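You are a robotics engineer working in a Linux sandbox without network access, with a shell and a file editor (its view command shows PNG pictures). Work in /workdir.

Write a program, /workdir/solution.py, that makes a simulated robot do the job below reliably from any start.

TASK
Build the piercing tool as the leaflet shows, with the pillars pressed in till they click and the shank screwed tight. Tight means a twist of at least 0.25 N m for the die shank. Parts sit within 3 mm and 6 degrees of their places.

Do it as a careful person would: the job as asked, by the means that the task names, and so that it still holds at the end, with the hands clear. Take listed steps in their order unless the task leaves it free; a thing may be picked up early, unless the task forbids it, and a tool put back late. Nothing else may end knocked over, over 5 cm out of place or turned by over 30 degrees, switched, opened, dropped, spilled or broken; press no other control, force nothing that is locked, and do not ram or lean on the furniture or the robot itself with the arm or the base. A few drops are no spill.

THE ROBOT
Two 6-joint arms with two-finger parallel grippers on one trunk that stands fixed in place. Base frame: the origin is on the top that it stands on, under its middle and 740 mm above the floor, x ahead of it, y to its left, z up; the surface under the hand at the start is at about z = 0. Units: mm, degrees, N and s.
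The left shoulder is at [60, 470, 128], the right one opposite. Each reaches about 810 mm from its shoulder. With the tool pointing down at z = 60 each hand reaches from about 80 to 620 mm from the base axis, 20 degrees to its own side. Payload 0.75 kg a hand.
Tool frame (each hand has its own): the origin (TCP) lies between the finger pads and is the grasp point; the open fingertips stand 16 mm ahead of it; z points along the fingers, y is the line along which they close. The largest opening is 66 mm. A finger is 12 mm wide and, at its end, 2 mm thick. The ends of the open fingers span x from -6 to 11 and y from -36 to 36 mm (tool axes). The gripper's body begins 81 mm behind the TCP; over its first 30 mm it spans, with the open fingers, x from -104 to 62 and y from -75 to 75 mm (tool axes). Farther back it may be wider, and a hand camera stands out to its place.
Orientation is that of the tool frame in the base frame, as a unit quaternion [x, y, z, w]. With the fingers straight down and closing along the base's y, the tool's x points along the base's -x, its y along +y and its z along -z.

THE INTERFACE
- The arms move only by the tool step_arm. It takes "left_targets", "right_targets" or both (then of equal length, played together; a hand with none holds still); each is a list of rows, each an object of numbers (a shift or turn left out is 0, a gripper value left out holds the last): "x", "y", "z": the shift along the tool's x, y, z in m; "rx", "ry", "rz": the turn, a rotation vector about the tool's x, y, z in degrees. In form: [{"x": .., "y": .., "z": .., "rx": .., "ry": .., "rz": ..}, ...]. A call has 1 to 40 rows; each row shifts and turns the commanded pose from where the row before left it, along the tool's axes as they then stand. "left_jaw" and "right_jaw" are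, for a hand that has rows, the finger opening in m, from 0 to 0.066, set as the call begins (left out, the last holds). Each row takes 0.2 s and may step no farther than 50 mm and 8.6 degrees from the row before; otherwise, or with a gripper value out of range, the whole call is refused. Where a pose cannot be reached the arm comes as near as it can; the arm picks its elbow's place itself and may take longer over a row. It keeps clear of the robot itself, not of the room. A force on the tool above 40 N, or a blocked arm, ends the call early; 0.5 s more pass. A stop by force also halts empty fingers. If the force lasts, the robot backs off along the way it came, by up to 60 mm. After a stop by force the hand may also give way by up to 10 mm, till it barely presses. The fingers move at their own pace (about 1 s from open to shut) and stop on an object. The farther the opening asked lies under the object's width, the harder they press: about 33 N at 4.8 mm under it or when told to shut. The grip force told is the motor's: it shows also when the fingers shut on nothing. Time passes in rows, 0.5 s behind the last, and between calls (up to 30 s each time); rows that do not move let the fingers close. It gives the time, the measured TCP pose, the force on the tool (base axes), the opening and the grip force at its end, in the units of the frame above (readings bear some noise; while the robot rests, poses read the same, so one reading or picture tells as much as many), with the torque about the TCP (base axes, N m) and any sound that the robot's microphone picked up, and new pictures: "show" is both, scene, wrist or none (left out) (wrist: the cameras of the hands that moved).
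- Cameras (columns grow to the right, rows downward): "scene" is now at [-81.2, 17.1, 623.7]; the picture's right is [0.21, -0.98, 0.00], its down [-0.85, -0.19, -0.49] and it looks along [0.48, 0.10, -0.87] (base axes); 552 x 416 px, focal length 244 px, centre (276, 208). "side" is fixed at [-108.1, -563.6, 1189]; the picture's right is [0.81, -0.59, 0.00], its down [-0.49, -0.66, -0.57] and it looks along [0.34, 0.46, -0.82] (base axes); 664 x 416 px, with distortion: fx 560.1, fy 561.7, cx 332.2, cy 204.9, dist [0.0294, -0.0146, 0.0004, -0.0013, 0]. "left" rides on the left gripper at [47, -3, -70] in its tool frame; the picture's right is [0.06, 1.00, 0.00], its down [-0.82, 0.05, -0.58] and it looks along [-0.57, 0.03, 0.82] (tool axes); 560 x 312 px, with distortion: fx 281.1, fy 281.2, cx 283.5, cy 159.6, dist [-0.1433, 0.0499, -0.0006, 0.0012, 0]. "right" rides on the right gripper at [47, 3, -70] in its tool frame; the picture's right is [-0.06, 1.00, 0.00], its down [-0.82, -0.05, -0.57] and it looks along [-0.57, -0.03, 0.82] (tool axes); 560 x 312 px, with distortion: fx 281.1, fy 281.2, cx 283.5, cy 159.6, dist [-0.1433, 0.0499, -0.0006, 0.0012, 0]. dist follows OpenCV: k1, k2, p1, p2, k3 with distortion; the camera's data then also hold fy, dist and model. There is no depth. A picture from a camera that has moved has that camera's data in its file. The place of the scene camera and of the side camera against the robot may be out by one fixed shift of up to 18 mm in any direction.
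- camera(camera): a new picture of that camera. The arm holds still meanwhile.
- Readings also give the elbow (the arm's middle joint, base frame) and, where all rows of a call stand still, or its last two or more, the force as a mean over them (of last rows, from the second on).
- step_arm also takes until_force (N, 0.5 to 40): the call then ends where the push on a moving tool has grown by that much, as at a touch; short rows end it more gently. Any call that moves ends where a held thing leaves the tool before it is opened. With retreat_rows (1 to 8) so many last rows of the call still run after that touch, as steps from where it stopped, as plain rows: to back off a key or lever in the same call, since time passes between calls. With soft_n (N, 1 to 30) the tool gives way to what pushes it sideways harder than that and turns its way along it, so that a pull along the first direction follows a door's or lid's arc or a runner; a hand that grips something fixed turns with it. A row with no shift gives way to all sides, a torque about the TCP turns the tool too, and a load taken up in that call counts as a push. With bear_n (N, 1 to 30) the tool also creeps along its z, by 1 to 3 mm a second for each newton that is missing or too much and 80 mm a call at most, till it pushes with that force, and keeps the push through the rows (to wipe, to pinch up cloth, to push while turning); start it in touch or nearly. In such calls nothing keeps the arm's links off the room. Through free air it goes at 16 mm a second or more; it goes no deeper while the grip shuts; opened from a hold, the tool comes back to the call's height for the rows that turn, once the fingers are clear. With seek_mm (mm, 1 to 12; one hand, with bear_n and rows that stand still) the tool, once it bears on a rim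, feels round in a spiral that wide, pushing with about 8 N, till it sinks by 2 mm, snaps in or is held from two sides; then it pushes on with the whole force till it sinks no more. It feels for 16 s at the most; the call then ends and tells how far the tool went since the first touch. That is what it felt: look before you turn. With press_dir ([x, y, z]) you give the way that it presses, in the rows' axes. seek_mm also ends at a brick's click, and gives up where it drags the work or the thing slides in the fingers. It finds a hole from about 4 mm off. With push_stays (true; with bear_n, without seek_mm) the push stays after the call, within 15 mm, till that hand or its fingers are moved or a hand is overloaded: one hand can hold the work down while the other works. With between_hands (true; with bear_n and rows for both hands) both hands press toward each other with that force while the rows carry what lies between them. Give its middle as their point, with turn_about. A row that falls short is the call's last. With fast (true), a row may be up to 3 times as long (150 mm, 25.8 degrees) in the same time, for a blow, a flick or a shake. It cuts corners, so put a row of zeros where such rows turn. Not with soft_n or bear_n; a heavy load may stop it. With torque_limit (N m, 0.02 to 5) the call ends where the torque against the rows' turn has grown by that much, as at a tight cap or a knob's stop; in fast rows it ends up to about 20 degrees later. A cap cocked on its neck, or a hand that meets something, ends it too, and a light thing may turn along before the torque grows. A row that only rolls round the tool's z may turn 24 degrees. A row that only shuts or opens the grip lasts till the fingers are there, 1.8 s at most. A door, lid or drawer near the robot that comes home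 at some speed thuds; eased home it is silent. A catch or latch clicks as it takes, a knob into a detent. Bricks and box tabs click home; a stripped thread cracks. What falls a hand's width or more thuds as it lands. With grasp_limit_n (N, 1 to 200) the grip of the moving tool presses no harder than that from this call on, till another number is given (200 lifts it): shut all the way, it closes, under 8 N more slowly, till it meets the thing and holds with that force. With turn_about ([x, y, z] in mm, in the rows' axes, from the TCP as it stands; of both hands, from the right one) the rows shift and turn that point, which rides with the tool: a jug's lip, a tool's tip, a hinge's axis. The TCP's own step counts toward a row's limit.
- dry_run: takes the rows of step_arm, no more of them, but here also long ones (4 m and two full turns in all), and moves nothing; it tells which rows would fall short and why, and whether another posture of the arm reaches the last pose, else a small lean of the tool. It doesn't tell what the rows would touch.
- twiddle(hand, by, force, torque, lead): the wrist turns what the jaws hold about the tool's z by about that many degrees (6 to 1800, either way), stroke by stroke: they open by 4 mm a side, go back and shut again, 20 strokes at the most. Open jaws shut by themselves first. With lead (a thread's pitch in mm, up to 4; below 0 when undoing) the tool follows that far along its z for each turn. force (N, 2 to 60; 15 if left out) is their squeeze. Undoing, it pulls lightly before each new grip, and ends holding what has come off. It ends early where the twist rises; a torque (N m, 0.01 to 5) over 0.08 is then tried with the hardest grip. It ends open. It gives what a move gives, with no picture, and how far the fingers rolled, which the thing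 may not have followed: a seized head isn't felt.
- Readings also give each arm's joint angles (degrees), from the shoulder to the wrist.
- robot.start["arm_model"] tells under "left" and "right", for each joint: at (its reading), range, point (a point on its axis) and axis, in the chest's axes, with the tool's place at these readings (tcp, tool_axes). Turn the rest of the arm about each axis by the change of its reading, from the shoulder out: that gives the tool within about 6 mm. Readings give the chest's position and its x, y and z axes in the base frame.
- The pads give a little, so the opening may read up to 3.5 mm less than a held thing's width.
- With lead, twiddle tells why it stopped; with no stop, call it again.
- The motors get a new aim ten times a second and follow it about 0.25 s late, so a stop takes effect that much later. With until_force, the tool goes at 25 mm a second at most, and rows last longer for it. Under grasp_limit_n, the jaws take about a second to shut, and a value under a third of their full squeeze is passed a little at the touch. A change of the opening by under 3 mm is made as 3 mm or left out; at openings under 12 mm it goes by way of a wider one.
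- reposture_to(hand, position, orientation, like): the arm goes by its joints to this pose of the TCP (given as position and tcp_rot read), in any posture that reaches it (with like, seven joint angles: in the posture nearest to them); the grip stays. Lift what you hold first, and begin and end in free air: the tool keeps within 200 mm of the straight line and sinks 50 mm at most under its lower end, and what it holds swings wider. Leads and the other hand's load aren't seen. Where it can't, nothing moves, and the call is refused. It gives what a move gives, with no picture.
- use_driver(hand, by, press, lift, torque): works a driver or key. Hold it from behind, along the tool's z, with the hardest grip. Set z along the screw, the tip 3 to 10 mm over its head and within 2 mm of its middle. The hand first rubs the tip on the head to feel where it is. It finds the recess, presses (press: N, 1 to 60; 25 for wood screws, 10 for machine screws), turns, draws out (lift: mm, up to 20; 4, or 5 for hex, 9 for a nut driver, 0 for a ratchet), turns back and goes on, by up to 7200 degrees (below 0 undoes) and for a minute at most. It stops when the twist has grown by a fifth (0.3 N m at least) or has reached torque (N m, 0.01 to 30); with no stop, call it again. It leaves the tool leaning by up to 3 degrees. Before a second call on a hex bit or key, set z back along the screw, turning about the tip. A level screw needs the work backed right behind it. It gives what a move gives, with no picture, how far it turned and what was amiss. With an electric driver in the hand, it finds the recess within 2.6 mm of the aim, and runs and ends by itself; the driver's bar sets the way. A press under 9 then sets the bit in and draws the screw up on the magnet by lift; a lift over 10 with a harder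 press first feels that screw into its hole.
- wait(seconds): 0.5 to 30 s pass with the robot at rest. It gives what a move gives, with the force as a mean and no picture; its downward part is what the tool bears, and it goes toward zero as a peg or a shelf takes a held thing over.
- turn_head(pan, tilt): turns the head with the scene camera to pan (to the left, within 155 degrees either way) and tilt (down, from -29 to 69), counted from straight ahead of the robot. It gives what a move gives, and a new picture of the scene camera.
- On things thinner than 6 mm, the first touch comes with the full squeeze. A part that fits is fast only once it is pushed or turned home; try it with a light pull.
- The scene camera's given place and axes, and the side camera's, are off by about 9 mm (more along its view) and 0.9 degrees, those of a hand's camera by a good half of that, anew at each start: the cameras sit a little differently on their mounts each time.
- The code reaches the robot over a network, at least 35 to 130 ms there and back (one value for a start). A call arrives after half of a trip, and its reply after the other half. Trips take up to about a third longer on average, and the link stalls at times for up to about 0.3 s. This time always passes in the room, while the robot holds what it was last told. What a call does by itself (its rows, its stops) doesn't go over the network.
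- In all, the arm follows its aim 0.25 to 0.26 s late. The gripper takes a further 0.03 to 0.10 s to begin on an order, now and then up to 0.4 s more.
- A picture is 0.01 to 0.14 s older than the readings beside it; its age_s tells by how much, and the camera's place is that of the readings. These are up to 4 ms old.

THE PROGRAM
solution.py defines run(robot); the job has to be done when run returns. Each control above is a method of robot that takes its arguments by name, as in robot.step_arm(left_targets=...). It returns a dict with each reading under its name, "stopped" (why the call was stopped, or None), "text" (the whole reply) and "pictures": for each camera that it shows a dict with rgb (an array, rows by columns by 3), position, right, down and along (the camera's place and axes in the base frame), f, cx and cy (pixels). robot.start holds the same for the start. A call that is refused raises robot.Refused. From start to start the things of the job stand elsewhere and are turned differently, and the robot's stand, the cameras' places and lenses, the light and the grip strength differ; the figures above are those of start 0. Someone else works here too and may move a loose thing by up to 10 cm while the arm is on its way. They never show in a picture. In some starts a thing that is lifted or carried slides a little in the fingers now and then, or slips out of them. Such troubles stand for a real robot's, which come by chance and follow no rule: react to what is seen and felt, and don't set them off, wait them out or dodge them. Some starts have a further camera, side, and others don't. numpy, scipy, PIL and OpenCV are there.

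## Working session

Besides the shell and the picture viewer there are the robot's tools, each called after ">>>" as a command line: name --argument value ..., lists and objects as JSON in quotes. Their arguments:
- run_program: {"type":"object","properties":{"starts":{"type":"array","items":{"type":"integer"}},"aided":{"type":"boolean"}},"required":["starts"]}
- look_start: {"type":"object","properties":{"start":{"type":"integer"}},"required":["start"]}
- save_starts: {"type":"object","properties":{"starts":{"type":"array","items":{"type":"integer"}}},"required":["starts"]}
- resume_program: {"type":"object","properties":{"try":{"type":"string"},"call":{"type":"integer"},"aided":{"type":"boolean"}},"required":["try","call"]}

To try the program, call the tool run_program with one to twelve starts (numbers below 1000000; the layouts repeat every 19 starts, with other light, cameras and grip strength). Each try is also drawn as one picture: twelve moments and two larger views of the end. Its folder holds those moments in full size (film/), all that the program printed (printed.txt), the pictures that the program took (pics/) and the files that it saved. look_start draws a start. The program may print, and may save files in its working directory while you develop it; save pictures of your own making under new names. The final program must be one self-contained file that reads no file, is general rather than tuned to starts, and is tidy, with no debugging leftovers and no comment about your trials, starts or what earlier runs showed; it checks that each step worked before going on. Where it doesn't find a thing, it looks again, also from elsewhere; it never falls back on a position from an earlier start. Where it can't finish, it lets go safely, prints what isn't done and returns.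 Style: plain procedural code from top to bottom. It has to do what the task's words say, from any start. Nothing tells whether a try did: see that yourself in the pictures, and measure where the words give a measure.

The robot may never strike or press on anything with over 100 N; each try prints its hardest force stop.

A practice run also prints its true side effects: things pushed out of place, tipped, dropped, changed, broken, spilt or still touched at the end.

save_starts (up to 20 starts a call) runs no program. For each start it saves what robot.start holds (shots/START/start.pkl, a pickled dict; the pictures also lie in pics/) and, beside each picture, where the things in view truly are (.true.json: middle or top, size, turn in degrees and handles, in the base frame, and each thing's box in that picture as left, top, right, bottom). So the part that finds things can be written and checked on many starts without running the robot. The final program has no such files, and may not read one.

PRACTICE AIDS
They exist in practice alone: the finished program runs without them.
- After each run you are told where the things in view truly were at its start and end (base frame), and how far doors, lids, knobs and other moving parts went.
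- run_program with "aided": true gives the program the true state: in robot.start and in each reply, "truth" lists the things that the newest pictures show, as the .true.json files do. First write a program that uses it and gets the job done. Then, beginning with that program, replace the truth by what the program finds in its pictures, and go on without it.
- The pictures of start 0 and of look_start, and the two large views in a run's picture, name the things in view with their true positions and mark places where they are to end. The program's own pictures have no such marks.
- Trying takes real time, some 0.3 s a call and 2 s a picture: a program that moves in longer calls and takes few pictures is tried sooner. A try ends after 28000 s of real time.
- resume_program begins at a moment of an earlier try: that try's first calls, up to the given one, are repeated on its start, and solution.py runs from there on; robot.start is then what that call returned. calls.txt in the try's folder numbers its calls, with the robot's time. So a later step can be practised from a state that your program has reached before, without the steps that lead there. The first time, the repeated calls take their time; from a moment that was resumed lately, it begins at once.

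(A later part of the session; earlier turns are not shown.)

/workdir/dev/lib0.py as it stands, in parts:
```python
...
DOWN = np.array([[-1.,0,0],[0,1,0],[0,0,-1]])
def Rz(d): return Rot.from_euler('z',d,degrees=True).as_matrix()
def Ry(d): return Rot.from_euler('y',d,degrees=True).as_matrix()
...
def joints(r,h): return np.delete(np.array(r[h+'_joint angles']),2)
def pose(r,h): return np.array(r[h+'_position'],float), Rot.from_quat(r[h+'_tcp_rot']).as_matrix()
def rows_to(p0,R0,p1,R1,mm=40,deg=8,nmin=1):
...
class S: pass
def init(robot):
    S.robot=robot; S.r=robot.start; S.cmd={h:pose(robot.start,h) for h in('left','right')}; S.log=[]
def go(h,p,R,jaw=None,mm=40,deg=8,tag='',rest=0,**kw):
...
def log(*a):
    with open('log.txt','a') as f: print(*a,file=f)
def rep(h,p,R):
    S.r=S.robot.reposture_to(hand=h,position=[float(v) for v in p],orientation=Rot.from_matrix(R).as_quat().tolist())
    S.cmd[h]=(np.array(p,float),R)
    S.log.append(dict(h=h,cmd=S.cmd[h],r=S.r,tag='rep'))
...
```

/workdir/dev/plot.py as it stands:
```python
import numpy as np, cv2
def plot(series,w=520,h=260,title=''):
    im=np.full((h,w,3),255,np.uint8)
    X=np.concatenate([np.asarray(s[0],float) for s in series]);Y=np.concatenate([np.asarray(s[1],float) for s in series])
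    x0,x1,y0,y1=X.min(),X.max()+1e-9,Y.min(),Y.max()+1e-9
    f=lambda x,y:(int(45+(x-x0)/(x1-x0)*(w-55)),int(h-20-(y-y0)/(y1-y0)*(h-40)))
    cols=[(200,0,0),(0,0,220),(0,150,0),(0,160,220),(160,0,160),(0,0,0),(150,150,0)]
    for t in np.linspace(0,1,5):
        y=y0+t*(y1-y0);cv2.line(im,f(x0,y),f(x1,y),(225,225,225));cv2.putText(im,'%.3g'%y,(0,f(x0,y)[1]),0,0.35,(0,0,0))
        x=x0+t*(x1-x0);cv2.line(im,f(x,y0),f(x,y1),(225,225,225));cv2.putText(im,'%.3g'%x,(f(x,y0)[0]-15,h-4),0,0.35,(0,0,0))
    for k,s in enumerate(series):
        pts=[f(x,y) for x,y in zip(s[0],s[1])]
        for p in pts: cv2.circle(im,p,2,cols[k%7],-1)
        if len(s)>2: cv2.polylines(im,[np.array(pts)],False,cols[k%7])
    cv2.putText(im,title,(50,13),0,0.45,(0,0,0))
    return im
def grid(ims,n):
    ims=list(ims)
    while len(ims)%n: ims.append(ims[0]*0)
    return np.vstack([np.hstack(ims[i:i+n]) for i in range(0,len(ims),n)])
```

```bash
cd /workdir; cat $(ls -d runs/*|tail -1)/log.txt | sed 's/w 66.. None \[\]//; s/cmd \[[^]]*\]//'
```

```text
left  t 3.2  err [ -1.8   4.7 -10.4] dq [-0.17  0.04  1.98  0.1  -0.42 -0.57] F [-2.6, 4.0, -0.8] 
left wait t 4.2 err [-1.1  3.6 -9.6] dq [-0.17  0.24  1.48  0.1  -0.32 -0.37] F [-2.8, 4.2, -0.9] [-0.04, 0.01, 0.0]
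left wait t 5.3 err [-1.1  3.4 -9.6] dq [-0.17  0.24  1.48  0.1  -0.32 -0.37] F [-3.0, 4.2, -1.3] [-0.06, -0.04, -0.05]
left wait t 6.3 err [-1.1  3.3 -9.5] dq [-0.17  0.24  1.38  0.1  -0.32 -0.37] F [-1.9, 3.5, -1.5] [-0.09, -0.02, -0.06]
left wait t 7.4 err [-1.   3.2 -9.4] dq [-0.17  0.34  1.38  0.1  -0.32 -0.37] F [-1.8, 3.6, -1.0] [-0.01, -0.03, -0.03]
left wait t 8.4 err [-1.   3.1 -9.4] dq [-0.17  0.34  1.38  0.1  -0.32 -0.37] F [-2.6, 3.6, -0.8] [-0.02, 0.01, -0.05]
left wait t 9.5 err [-1.1  3.1 -9.5] dq [-0.17  0.34  1.28  0.1  -0.32 -0.37] F [-2.6, 2.4, -1.2] [-0.06, 0.0, -0.03]
left zero t 10.6  err [-1.1  3.  -9.4] dq [-0.17  0.34  1.28  0.1  -0.32 -0.37] F [-2.5, 2.1, -0.9] 
left zero t 11.8  err [-1.1  2.9 -9.4] dq [-0.17  0.34  1.28  0.1  -0.32 -0.37] F [-1.4, 2.0, -0.4] 
left zero t 12.9  err [-1.1  2.8 -9.4] dq [-0.17  0.34  1.28  0.1  -0.32 -0.37] F [-2.3, 2.3, -1.2] 
left zero t 14.1  err [-1.1  2.7 -9.4] dq [-0.17  0.34  1.18  0.1  -0.32 -0.37] F [-1.3, 2.0, -0.6] 
left tiny t 15.2  err [-1.1  2.6 -9.4] dq [-0.07  0.44  1.18  0.1  -0.22 -0.37] F [-1.5, 2.4, -1.1] 
left tiny t 16.4  err [-0.8  2.7 -9.6] dq [-0.07  0.44  1.18  0.1  -0.22 -0.37] F [-0.8, 1.9, -0.2] 
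left tiny t 17.5  err [-0.8  2.7 -9.6] dq [-0.07  0.44  1.18  0.1  -0.22 -0.37] F [-1.0, 2.1, -1.1] 
left tiny t 18.7  err [-0.8  2.6 -9.7] dq [-0.07  0.44  1.18  0.   -0.22 -0.37] F [-1.7, 2.1, 0.7] 
left  t 20.4  err [ 0.   0.7 -4.6] dq [-0.07  0.51  0.07  0.    0.13 -0.37] F [0.6, 0.4, 0.5] 
left wait t 21.5 err [-0.1  0.8 -5. ] dq [-0.07  0.51  0.17  0.    0.03 -0.37] F [0.7, -0.3, 0.6] [0.0, -0.01, -0.03]
left wait t 22.5 err [-0.3  0.7 -5.4] dq [-0.07  0.51  0.17  0.    0.03 -0.27] F [-0.1, -0.5, 0.9] [0.02, 0.01, -0.01]
left wait t 23.6 err [-0.4  0.7 -5.6] dq [-0.07  0.51  0.17  0.    0.03 -0.27] F [-0.2, 0.2, 1.4] [0.02, 0.03, -0.03]
left wait t 24.7 err [-0.4  0.8 -5.9] dq [-0.07  0.51  0.27  0.    0.03 -0.27] F [0.6, 0.2, 1.2] [0.03, 0.02, -0.04]
left ramp t 26.2  err [ 0.6  0.7 -4. ] dq [-0.17  0.36  0.27  0.1  -0.17 -0.37] F [-0.1, 0.5, 0.6] 
left ramp t 27.8  err [ 0.9  0.9 -4.4] dq [-0.17  0.41  0.17 -0.   -0.07 -0.47] F [-0.8, -0.3, 0.8] 
left ramp t 29.3  err [ 0.9  1.2 -6.5] dq [-0.17  0.66  0.17 -0.    0.03 -0.27] F [-0.1, 0.3, 0.0] 
left ramp t 30.9  err [ 1.5  1.7 -5.4] dq [-0.27  0.41  0.37 -0.   -0.27 -0.37] F [-0.3, -0.8, 1.3] 
left ramp t 32.4  err [ 0.9  1.1 -5.2] dq [-0.17  0.46  0.37 -0.   -0.27 -0.27] F [-0.1, -0.3, 1.4] 
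left ramp t 34.0  err [ 1.5  1.  -4.9] dq [-0.17  0.51  0.17 -0.1  -0.17 -0.37] F [-1.0, 0.4, 0.6] 
left ramp t 35.5  err [ 0.9  1.4 -5.6] dq [-0.17  0.46  0.27 -0.1  -0.17 -0.37] F [0.3, 0.5, 0.1] 
left ramp t 37.1  err [ 0.9  2.5 -5.9] dq [-0.17  0.61  0.27 -0.1   0.03 -0.37] F [-0.6, 2.7, -0.1] 
left ramp t 38.6  err [ 2.   1.8 -4.3] dq [-0.27  0.46  0.07 -0.1  -0.07 -0.47] F [0.7, -0.8, 1.0] 
left ramp t 40.2  err [ 0.8  1.6 -4.8] dq [-0.07  0.31  0.37 -0.2  -0.17 -0.27] F [0.6, -0.5, 1.9] 
left ramp t 41.7  err [-0.3  2.4 -6.7] dq [-0.17  0.56  0.37  0.1   0.13 -0.47] F [0.2, 0.4, 0.3] 
left ramp t 43.3  err [ 0.8  1.2 -4.6] dq [-0.17  0.41  0.27  0.1  -0.17 -0.37] F [0.9, 0.1, 0.9] 
left ramp t 44.8  err [ 1.4  1.5 -4.8] dq [-0.27  0.46  0.17 -0.   -0.07 -0.47] F [-0.1, 0.9, 1.2] 
left ramp t 46.4  err [ 1.8  2.1 -4.9] dq [-0.27  0.51  0.17 -0.1  -0.07 -0.47] F [0.0, -0.2, 1.4] 
left ramp t 47.9  err [ 0.   2.5 -8.1] dq [-0.17  0.76  0.37  0.   -0.07 -0.37] F [0.0, 0.1, 1.6] 
left ramp t 49.5  err [ -1.8   2.6 -11.1] dq [-0.07  1.01  0.57  0.2   0.03 -0.27] F [1.2, -0.8, -0.2] 
left ramp t 51.0  err [ -2.5   2.4 -14. ] dq [ 0.03  1.26  0.77  0.2  -0.07 -0.17] F [0.7, -0.5, -0.7] 
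left ramp t 52.6  err [ -3.4   2.1 -15. ] dq [ 0.13  1.41  0.57  0.2   0.23 -0.07] F [-0.1, 0.8, -1.2] 
left ramp t 54.1  err [ -3.1   1.5 -17.8] dq [ 0.23  1.66  0.77  0.   -0.17  0.03] F [0.4, -1.6, -1.5] 
left ramp t 55.7  err [ -4.5   1.7 -19.6] dq [ 0.23  1.91  0.87  0.1  -0.07  0.13] F [-0.8, 0.4, -1.3] 
left ramp t 57.2  err [ -4.3   0.9 -20. ] dq [ 0.33  1.96  0.77  0.   -0.07  0.23] F [0.5, -1.1, -0.4] 
left ramp t 58.8  err [ -3.9   0.9 -19.2] dq [0.33 2.01 0.57 0.   0.13 0.23] F [-1.0, 0.3, -0.6] 
left ramp t 60.4  err [ -3.7   0.6 -20.2] dq [ 0.33  1.96  0.77  0.   -0.17  0.33] F [0.5, -1.6, -0.9] 
left ramp t 61.9  err [ -3.    0.3 -19.9] dq [ 0.13  2.01  0.67  0.2  -0.17  0.23] F [2.3, -2.7, -0.2] 
left ramp t 63.5  err [ -3.5   1.1 -20.8] dq [ 0.23  1.96  0.87  0.   -0.17  0.33] F [0.9, -2.1, -1.1] 
left ramp t 65.0  err [ -4.1   0.2 -20.2] dq [ 0.33  1.81  0.97  0.1  -0.27  0.43] F [1.4, -2.0, -0.8] 
left ramp t 66.5  err [ -4.7   1.  -20.4] dq [0.33 1.96 0.77 0.1  0.23 0.43] F [-0.7, -0.2, -1.7] 
left ramp t 68.1  err [ -5.3   0.2 -20.9] dq [0.43 1.91 0.87 0.2  0.03 0.53] F [0.9, -0.5, -1.9] 
left wait t 69.2 err [ -5.2   0.2 -20.5] dq [0.43 1.91 0.87 0.2  0.03 0.53] F [0.6, -0.9, -0.5] [-0.07, -0.02, 0.0]
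left wait t 70.2 err [ -5.    0.2 -20.2] dq [0.43 1.91 0.87 0.2  0.03 0.53] F [0.1, -0.9, -1.4] [-0.02, 0.02, 0.06]
left wait t 71.2 err [ -4.9   0.1 -19.9] dq [0.43 1.81 0.87 0.2  0.03 0.53] F [0.2, -1.7, -0.4] [-0.06, 0.0, 0.04]
```

```bash
cd /workdir; cat dev/lib0.py > solution.py; cat >> solution.py <<'EOF'
def look(h,target,yaw,d,pitch=0,tag='',jaw=None,up=25):
    R=Rz(yaw)@Ry(-pitch)@DOWN
    a=np.radians(35-up)
    p=np.array(target,float)-R@np.array([-np.sin(a),0,np.cos(a)])*d-R@[47,0,-70]
    return go(h,p,R,show='wrist',tag=tag,rest=4,jaw=jaw)
def run(robot):
    init(robot)
    T={}
    for t in robot.start['truth']: T.setdefault(t['name'],[]).append(np.array(t['centre']))
    rep('right',[300,-450,250],DOWN)
    rep('left',[330,200,220],DOWN)
    h='left'
    def travel(c):
        p=S.cmd[h][0].copy(); p[2]=190; go(h,p,S.cmd[h][1]); go(h,[c[0],c[1],190],DOWN)
    for name in ('die shoe','die block','stripper bridge','punch plate'):
        c=T[name][0].copy(); c[2]=20
        travel(c)
        for yaw,d,pitch,up in ((0,230,0,20),(-50,180,0,15),(-100,170,0,15),(40,150,0,12),(90,170,0,15),(-30,170,-15,15),(-40,150,20,10)):
            look(h,c,yaw,d,pitch,name,up=up)
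    for name,i in (('die spring',0),('pillar bush',0),('die button',0),('die shank',0)):
        c=T[name][i].copy()
        travel(c)
        for yaw,d,pitch,up in ((0,135,0,5),(-60,140,20,5),(50,120,0,15)):
            look(h,c+[0,0,12],yaw,d,pitch,name,up=up)
    travel([300,400,0])
    for z in (300,200):
      for x,y in ((200,350),(400,400),(400,200),(200,150)):
        go(h,[x,y,z],DOWN,show='wrist',tag='survey',rest=4)
    go(h,[300,300,250],DOWN)
    for j in (66,50,32,18,10,0): go(h,[300,300,250],DOWN,jaw=j,rest=8,show='wrist',tag='jaw')
    go(h,[300,450,250],DOWN,jaw=66)
    h='right'
    go(h,[330,-200,220],DOWN)
    for name in ('die shoe','punch plate'):
        c=T[name][0].copy(); c[2]=20
        travel(c)
        for yaw,d,pitch,up in ((0,230,0,20),(50,190,0,15),(100,190,0,15),(-40,190,0,12),(30,190,-15,15),(40,190,20,10)):
            look(h,c,yaw,d,pitch,name,up=up)
    for name,i in (('piercing punch',0),('piercing punch',1)):
        c=T[name][i].copy()
        travel(c)
        for yaw,d,pitch,up in ((0,135,0,5),(30,140,20,5)):
            look(h,c+[0,0,12],yaw,d,pitch,name,up=up)
    c=np.array([430,-150,60.])
    travel(c)
    for yaw,d,pitch,up in ((0,200,0,10),(50,200,0,10),(-50,200,0,10),(0,200,20,10)):
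        look(h,c,yaw,d,pitch,'rack',up=up)
    travel([300,-200,0])
    for z in (300,200):
      for x,y in ((200,-300),(400,-300),(400,-100),(200,-100)):
        go(h,[x,y,z],DOWN,show='wrist',tag='survey',rest=4)
    go(h,[300,-300,250],DOWN)
    for j in (66,50,32,18,10,0): go(h,[300,-300,250],DOWN,jaw=j,rest=8,show='wrist',tag='jaw')
    go(h,[300,-450,250],DOWN,jaw=66,show='scene',tag='scene')
    pickle.dump(S.log,open('log.pkl','wb'))
EOF
```

```text
(no output)
```

>>> run_program --starts '[1]' --aided true

```text
start 1: the program ran to its end; ended at 276 s after 110 calls; force stops 0; side effects: none; picture: runs/008_start1/film.png
truly, at the start (base frame, mm): die shoe middle [346.0, 1.0, 12.0], turned -88.0 degrees; die block middle [161.0, 123.0, 8.0], turned -164.0 degrees; stripper bridge middle [225.0, 262.0, 9.0], turned -165.0 degrees; punch plate middle [166.0, -123.0, 17.0], turned 11.0 degrees; dowel pin middle [423.0, -127.0, 31.0], turned -90.0 degrees; die button middle [517.0, 290.0, 11.0], turned -136.0 degrees; die spring middle [353.0, 234.0, 20.0], turned 152.0 degrees; pillar bush middle [492.0, -2.0, 12.0], turned 127.0 degrees; piercing punch middle [278.0, -115.0, 19.0], turned 3.0 degrees; dowel pin middle [423.0, -173.0, 31.0], turned -90.0 degrees; die button middle [322.0, 187.0, 11.0], turned -76.0 degrees; die spring middle [444.0, 284.0, 20.0], turned -63.0 degrees; pillar bush middle [339.0, -286.0, 12.0], turned 162.0 degrees; piercing punch middle [317.0, -199.0, 19.0], turned -150.0 degrees; die shank middle [263.0, 413.0, 21.0], turned -102.0 degrees; guide pillar middle [471.0, -127.0, 56.0], turned -90.0 degrees
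truly, at the end (base frame, mm): die shoe middle [346.0, 1.0, 12.0], turned -88.0 degrees; die block middle [161.0, 123.0, 8.0], turned -164.0 degrees; stripper bridge middle [225.0, 262.0, 9.0], turned -165.0 degrees; punch plate middle [166.0, -123.0, 17.0], turned 11.0 degrees; dowel pin middle [423.0, -127.0, 31.0], turned -90.0 degrees; die button middle [517.0, 290.0, 11.0], turned -136.0 degrees; die spring middle [353.0, 234.0, 20.0], turned 152.0 degrees; pillar bush middle [492.0, -2.0, 12.0], turned 127.0 degrees; piercing punch middle [278.0, -115.0, 19.0], turned 3.0 degrees; dowel pin middle [423.0, -173.0, 31.0], turned -90.0 degrees; die button middle [322.0, 187.0, 11.0], turned -76.0 degrees; die spring middle [444.0, 284.0, 20.0], turned -63.0 degrees; pillar bush middle [339.0, -286.0, 12.0], turned 162.0 degrees; piercing punch middle [317.0, -199.0, 19.0], turned -150.0 degrees; die shank middle [263.0, 413.0, 21.0], turned -102.0 degrees; guide pillar middle [471.0, -127.0, 56.0], turned -90.0 degrees
unreachable left [346.   1. 190.]
unreachable left [356.79  -5.23 109.57]
unreachable left [ 166. -123.  190.]
unreachable left [ 153.47 -123.    172.16]
unreachable left [ 156.64 -111.84  119.14]
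unreachable left [ 167.94 -112.03  109.75]
unreachable left [ 157.11 -130.46   88.08]
unreachable left [ 166.   -134.14  109.75]
unreachable left [ 176.79 -129.23  109.57]
unreachable left [492.  -2. 190.]
unreachable left [471.5   -2.    70.91]
unreachable left [495.83   2.56  66.76]
unreachable right [346.   1. 190.]
unreachable right [355.29   6.36 129.5 ]
unreachable right [ 400. -100.  300.]
```

```bash
cd /workdir; R=$(ls -d runs/*|tail -1); echo $R; grep -i "arm\|stop" $R/log.txt | cut -c1-250; cd dev; python3 -c "
from lib0 import *
from plot import *
L=pickle.load(open('../$R/log.pkl','rb'))
ims=[]
for i,l in enumerate(L):
    if l['h'] in l['r'].get('pictures',{}):
        im=l['r']['pictures'][l['h']]['rgb'][::-1,::-1,::-1].copy()
        im=cv2.resize(im,None,fx=.4,fy=.4,interpolation=cv2.INTER_AREA)
        cv2.putText(im,str(i),(3,14),0,.5,(0,255,255)); ims.append(im)
cv2.imwrite('../v/a.png',grid(ims,8))
"
```

```text
runs/008_start1
```

View /workdir/v/a.png

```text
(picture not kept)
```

```bash
cd /workdir; ls dev runs; cd dev; python3 -c "
from lib0 import *
from plot import *
L=pickle.load(open('../runs/008_start1/log.pkl','rb'))
def crop(i,cx,cy,w=140,h=140,z=3):
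    l=L[i];im=l['r']['pictures'][l['h']]['rgb'][::-1,::-1,::-1]
    c=cv2.getRectSubPix(np.ascontiguousarray(im),(w,h),(cx,cy)); c=cv2.resize(c,None,fx=z,fy=z,interpolation=cv2.INTER_CUBIC)
    return (255*(c/255.)**0.7).astype(np.uint8)
ims=[crop(32,285,185),crop(35,285,175),crop(39,285,180),crop(44,285,210),crop(82,270,175),crop(28,300,175),crop(92,260,170),crop(26,300,220)]
cv2.imwrite('../v/a.png',grid(ims,4))
"
```

```text
dev:
geo.py
kin.py
lib0.py
plot.py

runs:
002_start1
003_start3
004_start3
005_start3
006_start0
006_start3
007_start0
008_start1
```

View /workdir/v/a.png

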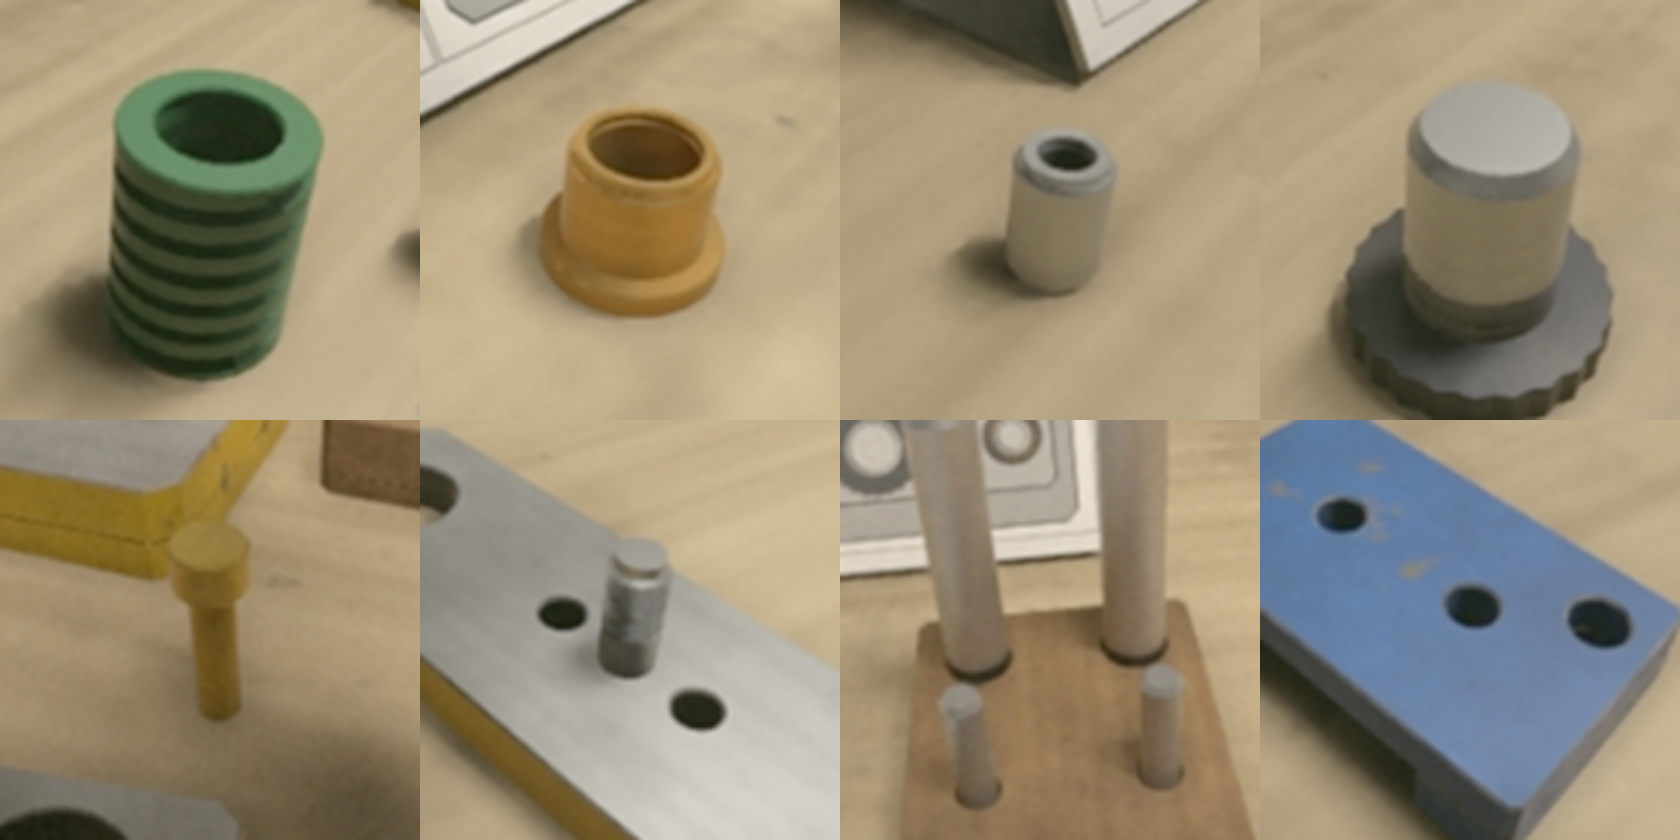

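```bash
cd /workdir/dev; cat > vis0.py <<'EOF'
import numpy as np, cv2
from scipy.spatial.transform import Rotation as Rot
def frame(p=(0,0,0),R=None):
    T=np.eye(4);T[:3,3]=p
    if R is not None: T[:3,:3]=R
    return T
def rz(d):
    c,s=np.cos(np.radians(d)),np.sin(np.radians(d));return np.array([[c,-s,0],[s,c,0],[0,0,1]])
def inv(T): return frame(-T[:3,:3].T@T[:3,3],T[:3,:3].T)
def app(T,P): return np.asarray(P)@T[:3,:3].T+T[:3,3]
def twist(v): return frame(v[:3],Rot.from_rotvec(v[3:6],degrees=True).as_matrix())
def untwist(T): return np.r_[T[:3,3],Rot.from_matrix(T[:3,:3]).as_rotvec(degrees=True)]
def view(p):
    img=cv2.GaussianBlur(p['rgb'].astype(np.float32),(0,0),0.6)
    return dict(T=frame(p['position'],np.array([p['right'],p['down'],p['along']]).T),f=np.array([p['f'],p.get('fy',p['f'])]),c=np.array([p['cx'],p['cy']]),dist=np.array(p.get('dist',np.zeros(5))),rgb=p['rgb'],img=np.log(img+20),free=np.ones(img.shape[:2],np.uint8))
def pix(v,Q):
    z=np.maximum(Q[:,2],5);x=Q[:,0]/z;y=Q[:,1]/z;r=x*x+y*y;k1,k2,p1,p2,_=v['dist']
    s=1+r*(k1+k2*r)
    return np.c_[x*s+2*p1*x*y+p2*(r+2*x*x),y*s+p1*(r+2*y*y)+2*p2*x*y]*v['f']+v['c']
def ring(x,y,r,z,n):
    a=(np.arange(n)+.5)*2*np.pi/n;c,s=np.cos(a),np.sin(a)
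    return np.c_[x+r*c,y+r*s,z+0*a,-s,c,0*a]
def seg(a,b,n):
    a,b=np.array(a,float),np.array(b,float);t=(np.arange(n)[:,None]+.5)/n
    return np.c_[a+t*(b-a),np.tile((b-a)/np.linalg.norm(b-a),(n,1))]
def edges(shape,eye):
    E=[]
    for s in shape:
        if s[0]=='box':
            _,a,b,z0,z1,c,x0=s
            for z in (z0,z1):
                for k in (1,-1):
                    E+=[seg((x0-a+c,k*b,z),(x0+a-c,k*b,z),s_n(a)),seg((x0+k*a,c-b,z),(x0+k*a,b-c,z),s_n(b))]
        elif s[0]=='hole':
            E.append(ring(*s[1:5],24))
        else:
            _,x,y,r,z0,z1,c=s
            E+=[ring(x,y,r-c,z1,20),ring(x,y,r,z0,20)]
            if c>0: E.append(ring(x,y,r,z1-c,20))
            d=eye[:2]-(x,y);a=np.arctan2(d[1],d[0]);b=np.arccos(min(1,r/np.linalg.norm(d)))
            for k in (1,-1):
                u=(x+r*np.cos(a+k*b),y+r*np.sin(a+k*b))
                E.append(seg((*u,z0),(*u,z1-c),s_n((z1-z0)/2)))
    return np.vstack(E)
def s_n(a): return 20 if a>35 else 12 if a>14 else 6
def hidden(shape,P,eye,grow=-0.25):
    D=eye-P;out=np.zeros(len(P),bool);D=np.where(abs(D)<1e-9,1e-9,D)
    for s in shape:
        if s[0]=='hole': continue
        z0,z1=(s[3],s[4]) if s[0]=='box' else (s[4],s[5]-s[6]*0.8)
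        ta,tb=(z0-grow-P[:,2])/D[:,2],(z1+grow-P[:,2])/D[:,2]
        lo,hi=np.maximum(np.minimum(ta,tb),0),np.minimum(np.maximum(ta,tb),1)
        if s[0]=='box':
            for k,h,o in ((0,s[1]+grow,s[6]),(1,s[2]+grow,0)):
                ta,tb=(o-h-P[:,k])/D[:,k],(o+h-P[:,k])/D[:,k]
                lo,hi=np.maximum(lo,np.minimum(ta,tb)),np.minimum(hi,np.maximum(ta,tb))
            out|=lo<hi
        else:
            q=P[:,:2]-s[1:3];d=D[:,:2];t=np.clip(-(q*d).sum(1)/(d*d).sum(1),lo,hi)
            out|=(lo<hi)&(np.linalg.norm(q+t[:,None]*d,axis=1)<s[3]+grow)
    return out
def samples(v,Tc,things,i):
    """visible edge samples of thing i: index, pixels, normals"""
    shape,T=things[i];E=edges(shape,app(inv(T),Tc[:3,3]));P=app(T,E[:,:3]);M=inv(Tc)
    u=pix(v,app(M,P));t=pix(v,app(M,P+0.2*E[:,3:]@T[:3,:3].T))-u
    n=t[:,::-1]*[1,-1]/(np.linalg.norm(t,axis=1)[:,None]+1e-9)
    h,w=v['free'].shape
    ok=(app(M,P)[:,2]>20)&(u[:,0]>4)&(u[:,0]<w-5)&(u[:,1]>4)&(u[:,1]<h-5)
    k=np.flatnonzero(ok);ok[k]=v['free'][u[k,1].round().astype(int),u[k,0].round().astype(int)]>0
    if ok.any():
        for j,(s,U) in enumerate(things):
            k=np.flatnonzero(ok);W=inv(U)
            ok[k]=~hidden(s,app(W,P[k]),app(W,Tc[:3,3]),-0.25 if j==i else -0.1)
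    k=np.flatnonzero(ok)
    return k,E[k],u[k],n[k]
def profile(v,u,n,reach):
    s=np.arange(-reach-1,reach+1.01,0.5)
    q=(u[:,None]+s[:,None]*n[:,None]).astype(np.float32)
    I=cv2.remap(v['img'],q[...,0],q[...,1],cv2.INTER_LINEAR,borderMode=cv2.BORDER_REPLICATE)
    g=I[:,2:]-I[:,:-2];m=g.mean(2)
    return s[1:-1],np.sqrt(m*m+6*((g-m[...,None])**2).mean(2))
def match(v,u,n,sig):
    s,g=profile(v,u,n,np.ceil(2.5*sig))
    peak=(g[:,1:-1]>=g[:,2:])&(g[:,1:-1]>g[:,:-2])
    sc=np.where(peak,np.minimum(g[:,1:-1],0.12)*np.exp(-0.5*(s[1:-1]/sig/1.3)**2),0)
    j=sc.argmax(1)+1;r=np.arange(len(u));a,b,c=g[r,j-1],g[r,j],g[r,j+1]
    d=s[j]+0.25*np.clip((a-c)/np.minimum(a-2*b+c,-1e-9),-1,1)
    return d,np.where(sc.max(1)>0,np.clip((b-0.012)/0.06,0,1),0)
def shift_search(v,u,n,reach):
    gx=cv2.Sobel(v['img'],cv2.CV_32F,1,0)/8;gy=cv2.Sobel(v['img'],cv2.CV_32F,0,1)/8
    h,w=v['free'].shape;acc=np.zeros((2*reach+1,)*2,np.float32);b=(np.round(np.arctan2(n[:,1],n[:,0])/np.pi*8)%8).astype(int)
    for k in range(8):
        g=gx*np.cos(k*np.pi/8)+gy*np.sin(k*np.pi/8);m=g.mean(2)
        G=np.minimum(np.sqrt(m*m+6*((g-m[...,None])**2).mean(2)),0.07)*v['free']
        G=np.pad(cv2.GaussianBlur(G,(0,0),1.3),reach)
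        for x,y in u[b==k].round().astype(int): acc+=G[y:y+2*reach+1,x:x+2*reach+1]
    y,x=np.unravel_index(acc.argmax(),acc.shape)
    return np.array([x,y])-reach,acc.max()/len(u)
def fit_camera(v,Tc,things,use,sigs=(4,4,3,2,2,1.5,1,1,1),prior=(10,10,10,3,3,3)):
    T0=Tc.copy()
    for sig in sigs:
        S=[samples(v,Tc,things,i) for i in use]
        P=np.vstack([app(things[i][1],s[1][:,:3]) for i,s in zip(use,S)]);u=np.vstack([s[2] for s in S]);n=np.vstack([s[3] for s in S])
        if len(P)<10: return Tc,0,np.eye(6)*100
        d,w=match(v,u,n,sig);Q=app(inv(Tc),P)
        J=np.array([((pix(v,app(inv(twist(e*1e-2)),Q))-u)*n).sum(1)/1e-2 for e in np.eye(6)]).T
        x=np.zeros(6);W0=np.diag(1/np.square(prior));x0=untwist(inv(Tc)@T0)
        for it in range(4):
            W=w/(1+((d-J@x)/(0.5*sig))**2)**2/(0.6*sig)**2
            H=J.T@(W[:,None]*J)+W0;x=np.linalg.solve(H,J.T@(W*d)+W0@x0)
        Tc=Tc@twist(x)
    return Tc,float(np.mean(w*(abs(d-J@x)<0.9))),np.linalg.inv(H)
def overlay(v,Tc,things,z=2,crop=None):
    im=cv2.resize((255*(v['rgb'][:,:,::-1]/255.)**0.75).astype(np.uint8),None,fx=z,fy=z,interpolation=cv2.INTER_CUBIC)
    for i in range(len(things)):
        for q in samples(v,Tc,things,i)[2]:
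            cv2.circle(im,tuple((((q+.5)*z-.5)*8).round().astype(int)),7,(0,0,255),-1,cv2.LINE_AA,3)
    return im
G=dict(shoe_c=8,px=66,pr=9.5,dx=32,dy=12,dr=5.5,bx=15,br=8.5,bdr=5.5,sr=4.5,sdr=5.5,plr=13.5,plh=4.3,plz=10,studr=5,
  spr=14.5,spi=9.5,bur=13,bui=9.5,buf=4,buc=1,btc=1.5,bti=4,pur=4,puh=7,shr=13,shf=8,shc=2.5,rka=55,rkb=40,rkz=22,rkx=0,pic=2.5,doc=1.2,rk3=40,rk3r=4.5,leg=12,legz=7)
def shapes(g):
    g=type('G',(),g);pm=(1,-1)
    return {
 'die shoe':[('box',92,42,0,24,g.shoe_c,0)]+[('hole',k*g.px,0,g.pr,24) for k in pm]+[('hole',k*g.dx,k*g.dy,g.dr,24) for k in pm],
 'die block':[('box',42,25,0,16,3,0)]+[('hole',k*g.bx,0,g.br,16) for k in pm]+[('hole',k*g.dx,k*g.dy,g.bdr,16) for k in pm],
 'stripper bridge':[('box',42,25,g.legz,17,3,0)]+[('hole',k*g.bx,0,g.sr,17) for k in pm]+[('hole',k*g.dx,k*g.dy,g.sdr,17) for k in pm],
 'punch plate':[('box',83,25,0,g.plz,5,0),('cyl',0,0,g.studr,g.plz,34,1)]+[('hole',k*g.px,0,g.plr,g.plz) for k in pm]+[('hole',k*g.bx,0,g.plh,g.plz) for k in pm],
 'die spring':[('cyl',0,0,g.spr,0,40,0),('hole',0,0,g.spi,40)],
 'pillar bush':[('cyl',0,0,16,0,g.buf,0),('cyl',0,0,g.bur,g.buf,23,g.buc),('hole',0,0,g.bui,23)],
 'die button':[('cyl',0,0,8,0,22,g.btc),('hole',0,0,g.bti,22)],
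 'piercing punch':[('cyl',0,0,g.pur,0,38-g.puh,0),('cyl',0,0,6.5,38-g.puh,38,0)],
 'die shank':[('cyl',0,0,22.5,0,g.shf,0),('cyl',0,0,g.shr,g.shf,42,g.shc)],
 'dowel pin':[('cyl',0,0,5,0,50,g.doc)],
 'guide pillar':[('cyl',0,0,9,0,100,g.pic)]}
def truth_things(truth,g):
    SH=shapes(g)
    return [(SH[t['name']],frame([*t['centre'][:2],t['foot_top_z'][0]],rz(t['yaw']))) for t in truth],[t['name'] for t in truth]
EOF
cat > m1.py <<'EOF'
from lib0 import *
from plot import *
from vis0 import *
L=pickle.load(open('../runs/008_start1/log.pkl','rb'))
things,names=truth_things(L[3]['r']['truth'],G)
free={}
for h in('left','right'):
    A=np.array([l['r']['pictures'][h]['rgb'].mean(2) for l in L if l['h']==h and h in l['r'].get('pictures',{}) and l['tag']!='jaw'])
    free[h]=cv2.erode((np.percentile(A,90,axis=0)>85).astype(np.uint8),np.ones((7,7)))
out=[];ims=[]
for i,l in enumerate(L):
    h=l['h']
    if h not in l['r'].get('pictures',{}) or l['tag']=='jaw': continue
    v=view(l['r']['pictures'][h]);v['free']=free[h]
    best=None
    for a in (-5,-2.5,0,2.5,5):
        Tc=v['T']@twist([0,0,0,0,0,a])
        S=[samples(v,Tc,things,k) for k in range(len(things))]
        u=np.vstack([s[2] for s in S]);n=np.vstack([s[3] for s in S])
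        if len(u)<10: continue
        d,sc=shift_search(v,u,n,30)
        Tc=Tc@twist([0,0,0,np.degrees(d[1]/300),-np.degrees(d[0]/330),0])
        Tc,q,C=fit_camera(v,Tc,things,range(len(things)))
        if best is None or q>best[1]: best=(Tc,q,C)
    if best is None: continue
    Tc,q,C=best
    Tt=frame(*pose(l['r'],h));E=Tc@inv(v['T'])@Tt
    print(i,h,l['tag'],'q %.2f'%q,'dp',E[:3,3]-Tt[:3,3],'dr',Rot.from_matrix(E[:3,:3]@Tt[:3,:3].T).as_rotvec(degrees=True))
    out.append(dict(i=i,v=v,Tc=Tc,q=q,h=h,r=l['r']))
    if i in (3,4,13,21,74,89): ims.append(overlay(v,Tc,things,1.5))
pickle.dump(out,open('m1.pkl','wb'))
cv2.imwrite('../v/a.png',grid(ims,2))
EOF
time python3 m1.py | awk 'NR%2==0'
```

```text
4 left die shoe q 0.55 dp [ 3.73 -2.65 -7.78] dr [-2.47  1.74  2.25]
6 left die shoe q 0.39 dp [-4.82  4.94  1.18] dr [-3.98 -0.5   3.87]
8 left die shoe q 0.44 dp [ 4.97  0.84 -2.41] dr [-1.83  3.01  3.88]
12 left die block q 0.71 dp [ 0.64 -3.42 -6.57] dr [-1.1   2.8   3.26]
14 left die block q 0.52 dp [-3.64  1.65 -4.28] dr [-1.13  3.52  4.  ]
16 left die block q 0.54 dp [-4.04 -1.09 -6.16] dr [-1.27 -0.19  3.88]
20 left stripper bridge q 0.81 dp [ 0.01  1.03 -8.24] dr [-2.6   2.27  2.76]
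22 left stripper bridge q 0.47 dp [-0.2  -9.38  4.45] dr [-0.35  1.32  2.98]
24 left stripper bridge q 0.66 dp [-10.09   0.08  -6.68] dr [-0.68  2.12  3.75]
26 left stripper bridge q 0.75 dp [ 5.07 -2.16 -4.56] dr [-2.53  2.79  3.54]
31 left die spring q 0.44 dp [0.86 2.25 0.12] dr [-0.24 -1.02  2.44]
33 left die spring q 0.48 dp [-5.09  0.19 -2.96] dr [-5.26  1.6   5.56]
38 left die button q 0.71 dp [ 6.12  3.21 -7.62] dr [-2.4   2.2   3.17]
40 left die button q 0.58 dp [ 1.03  5.56 -6.62] dr [-0.28  2.03 -1.16]
44 left die shank q 0.74 dp [13.91 -7.   -2.45] dr [-3.21 -1.13  3.88]
48 left survey q 0.82 dp [ 1.89 -1.41 -6.73] dr [-2.84  1.88  1.11]
50 left survey q 0.76 dp [ 1.99  3.61 -7.56] dr [-3.03  1.16  0.83]
52 left survey q 0.80 dp [ 0.51 -0.74 -8.07] dr [-3.19  1.78  2.09]
54 left survey q 0.80 dp [  0.01   1.14 -12.19] dr [-2.26  0.37  1.59]
66 right die shoe q 0.69 dp [-1.25 -0.44  0.69] dr [ 1.84  2.12 -1.11]
68 right die shoe q 0.70 dp [-3.8   5.12  1.23] dr [ 1.51  1.87 -1.64]
70 right die shoe q 0.67 dp [-1.77  1.98  3.08] dr [ 1.4   2.16 -2.35]
74 right punch plate q 0.67 dp [-3.61  4.67  4.2 ] dr [ 0.8   2.72 -2.41]
76 right punch plate q 0.68 dp [-6.14  0.14 -0.9 ] dr [ 1.44  1.79 -2.48]
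78 right punch plate q 0.70 dp [-5.77  1.29 -0.08] dr [ 0.8   2.06 -2.51]
82 right piercing punch q 0.62 dp [-2.13  0.8   0.08] dr [ 1.62  1.38 -2.76]
86 right piercing punch q 0.55 dp [-0.68  1.32  2.28] dr [ 1.84  1.02 -2.78]
90 right rack q 0.64 dp [-0.5   4.17  1.58] dr [ 2.1   1.21 -1.88]
92 right rack q 0.65 dp [-2.51  0.45 -0.23] dr [ 2.07  1.11 -2.19]
96 right survey q 0.65 dp [-1.94  3.9   6.41] dr [ 1.65  0.02 -0.81]
98 right survey q 0.70 dp [-4.63  4.05  0.25] dr [ 2.09  1.19 -1.97]
100 right survey q 0.69 dp [-1.15  0.38  0.29] dr [ 2.2   1.21 -1.24]
real	1m21.189s
user	1m17.139s
sys	0m4.199s
```

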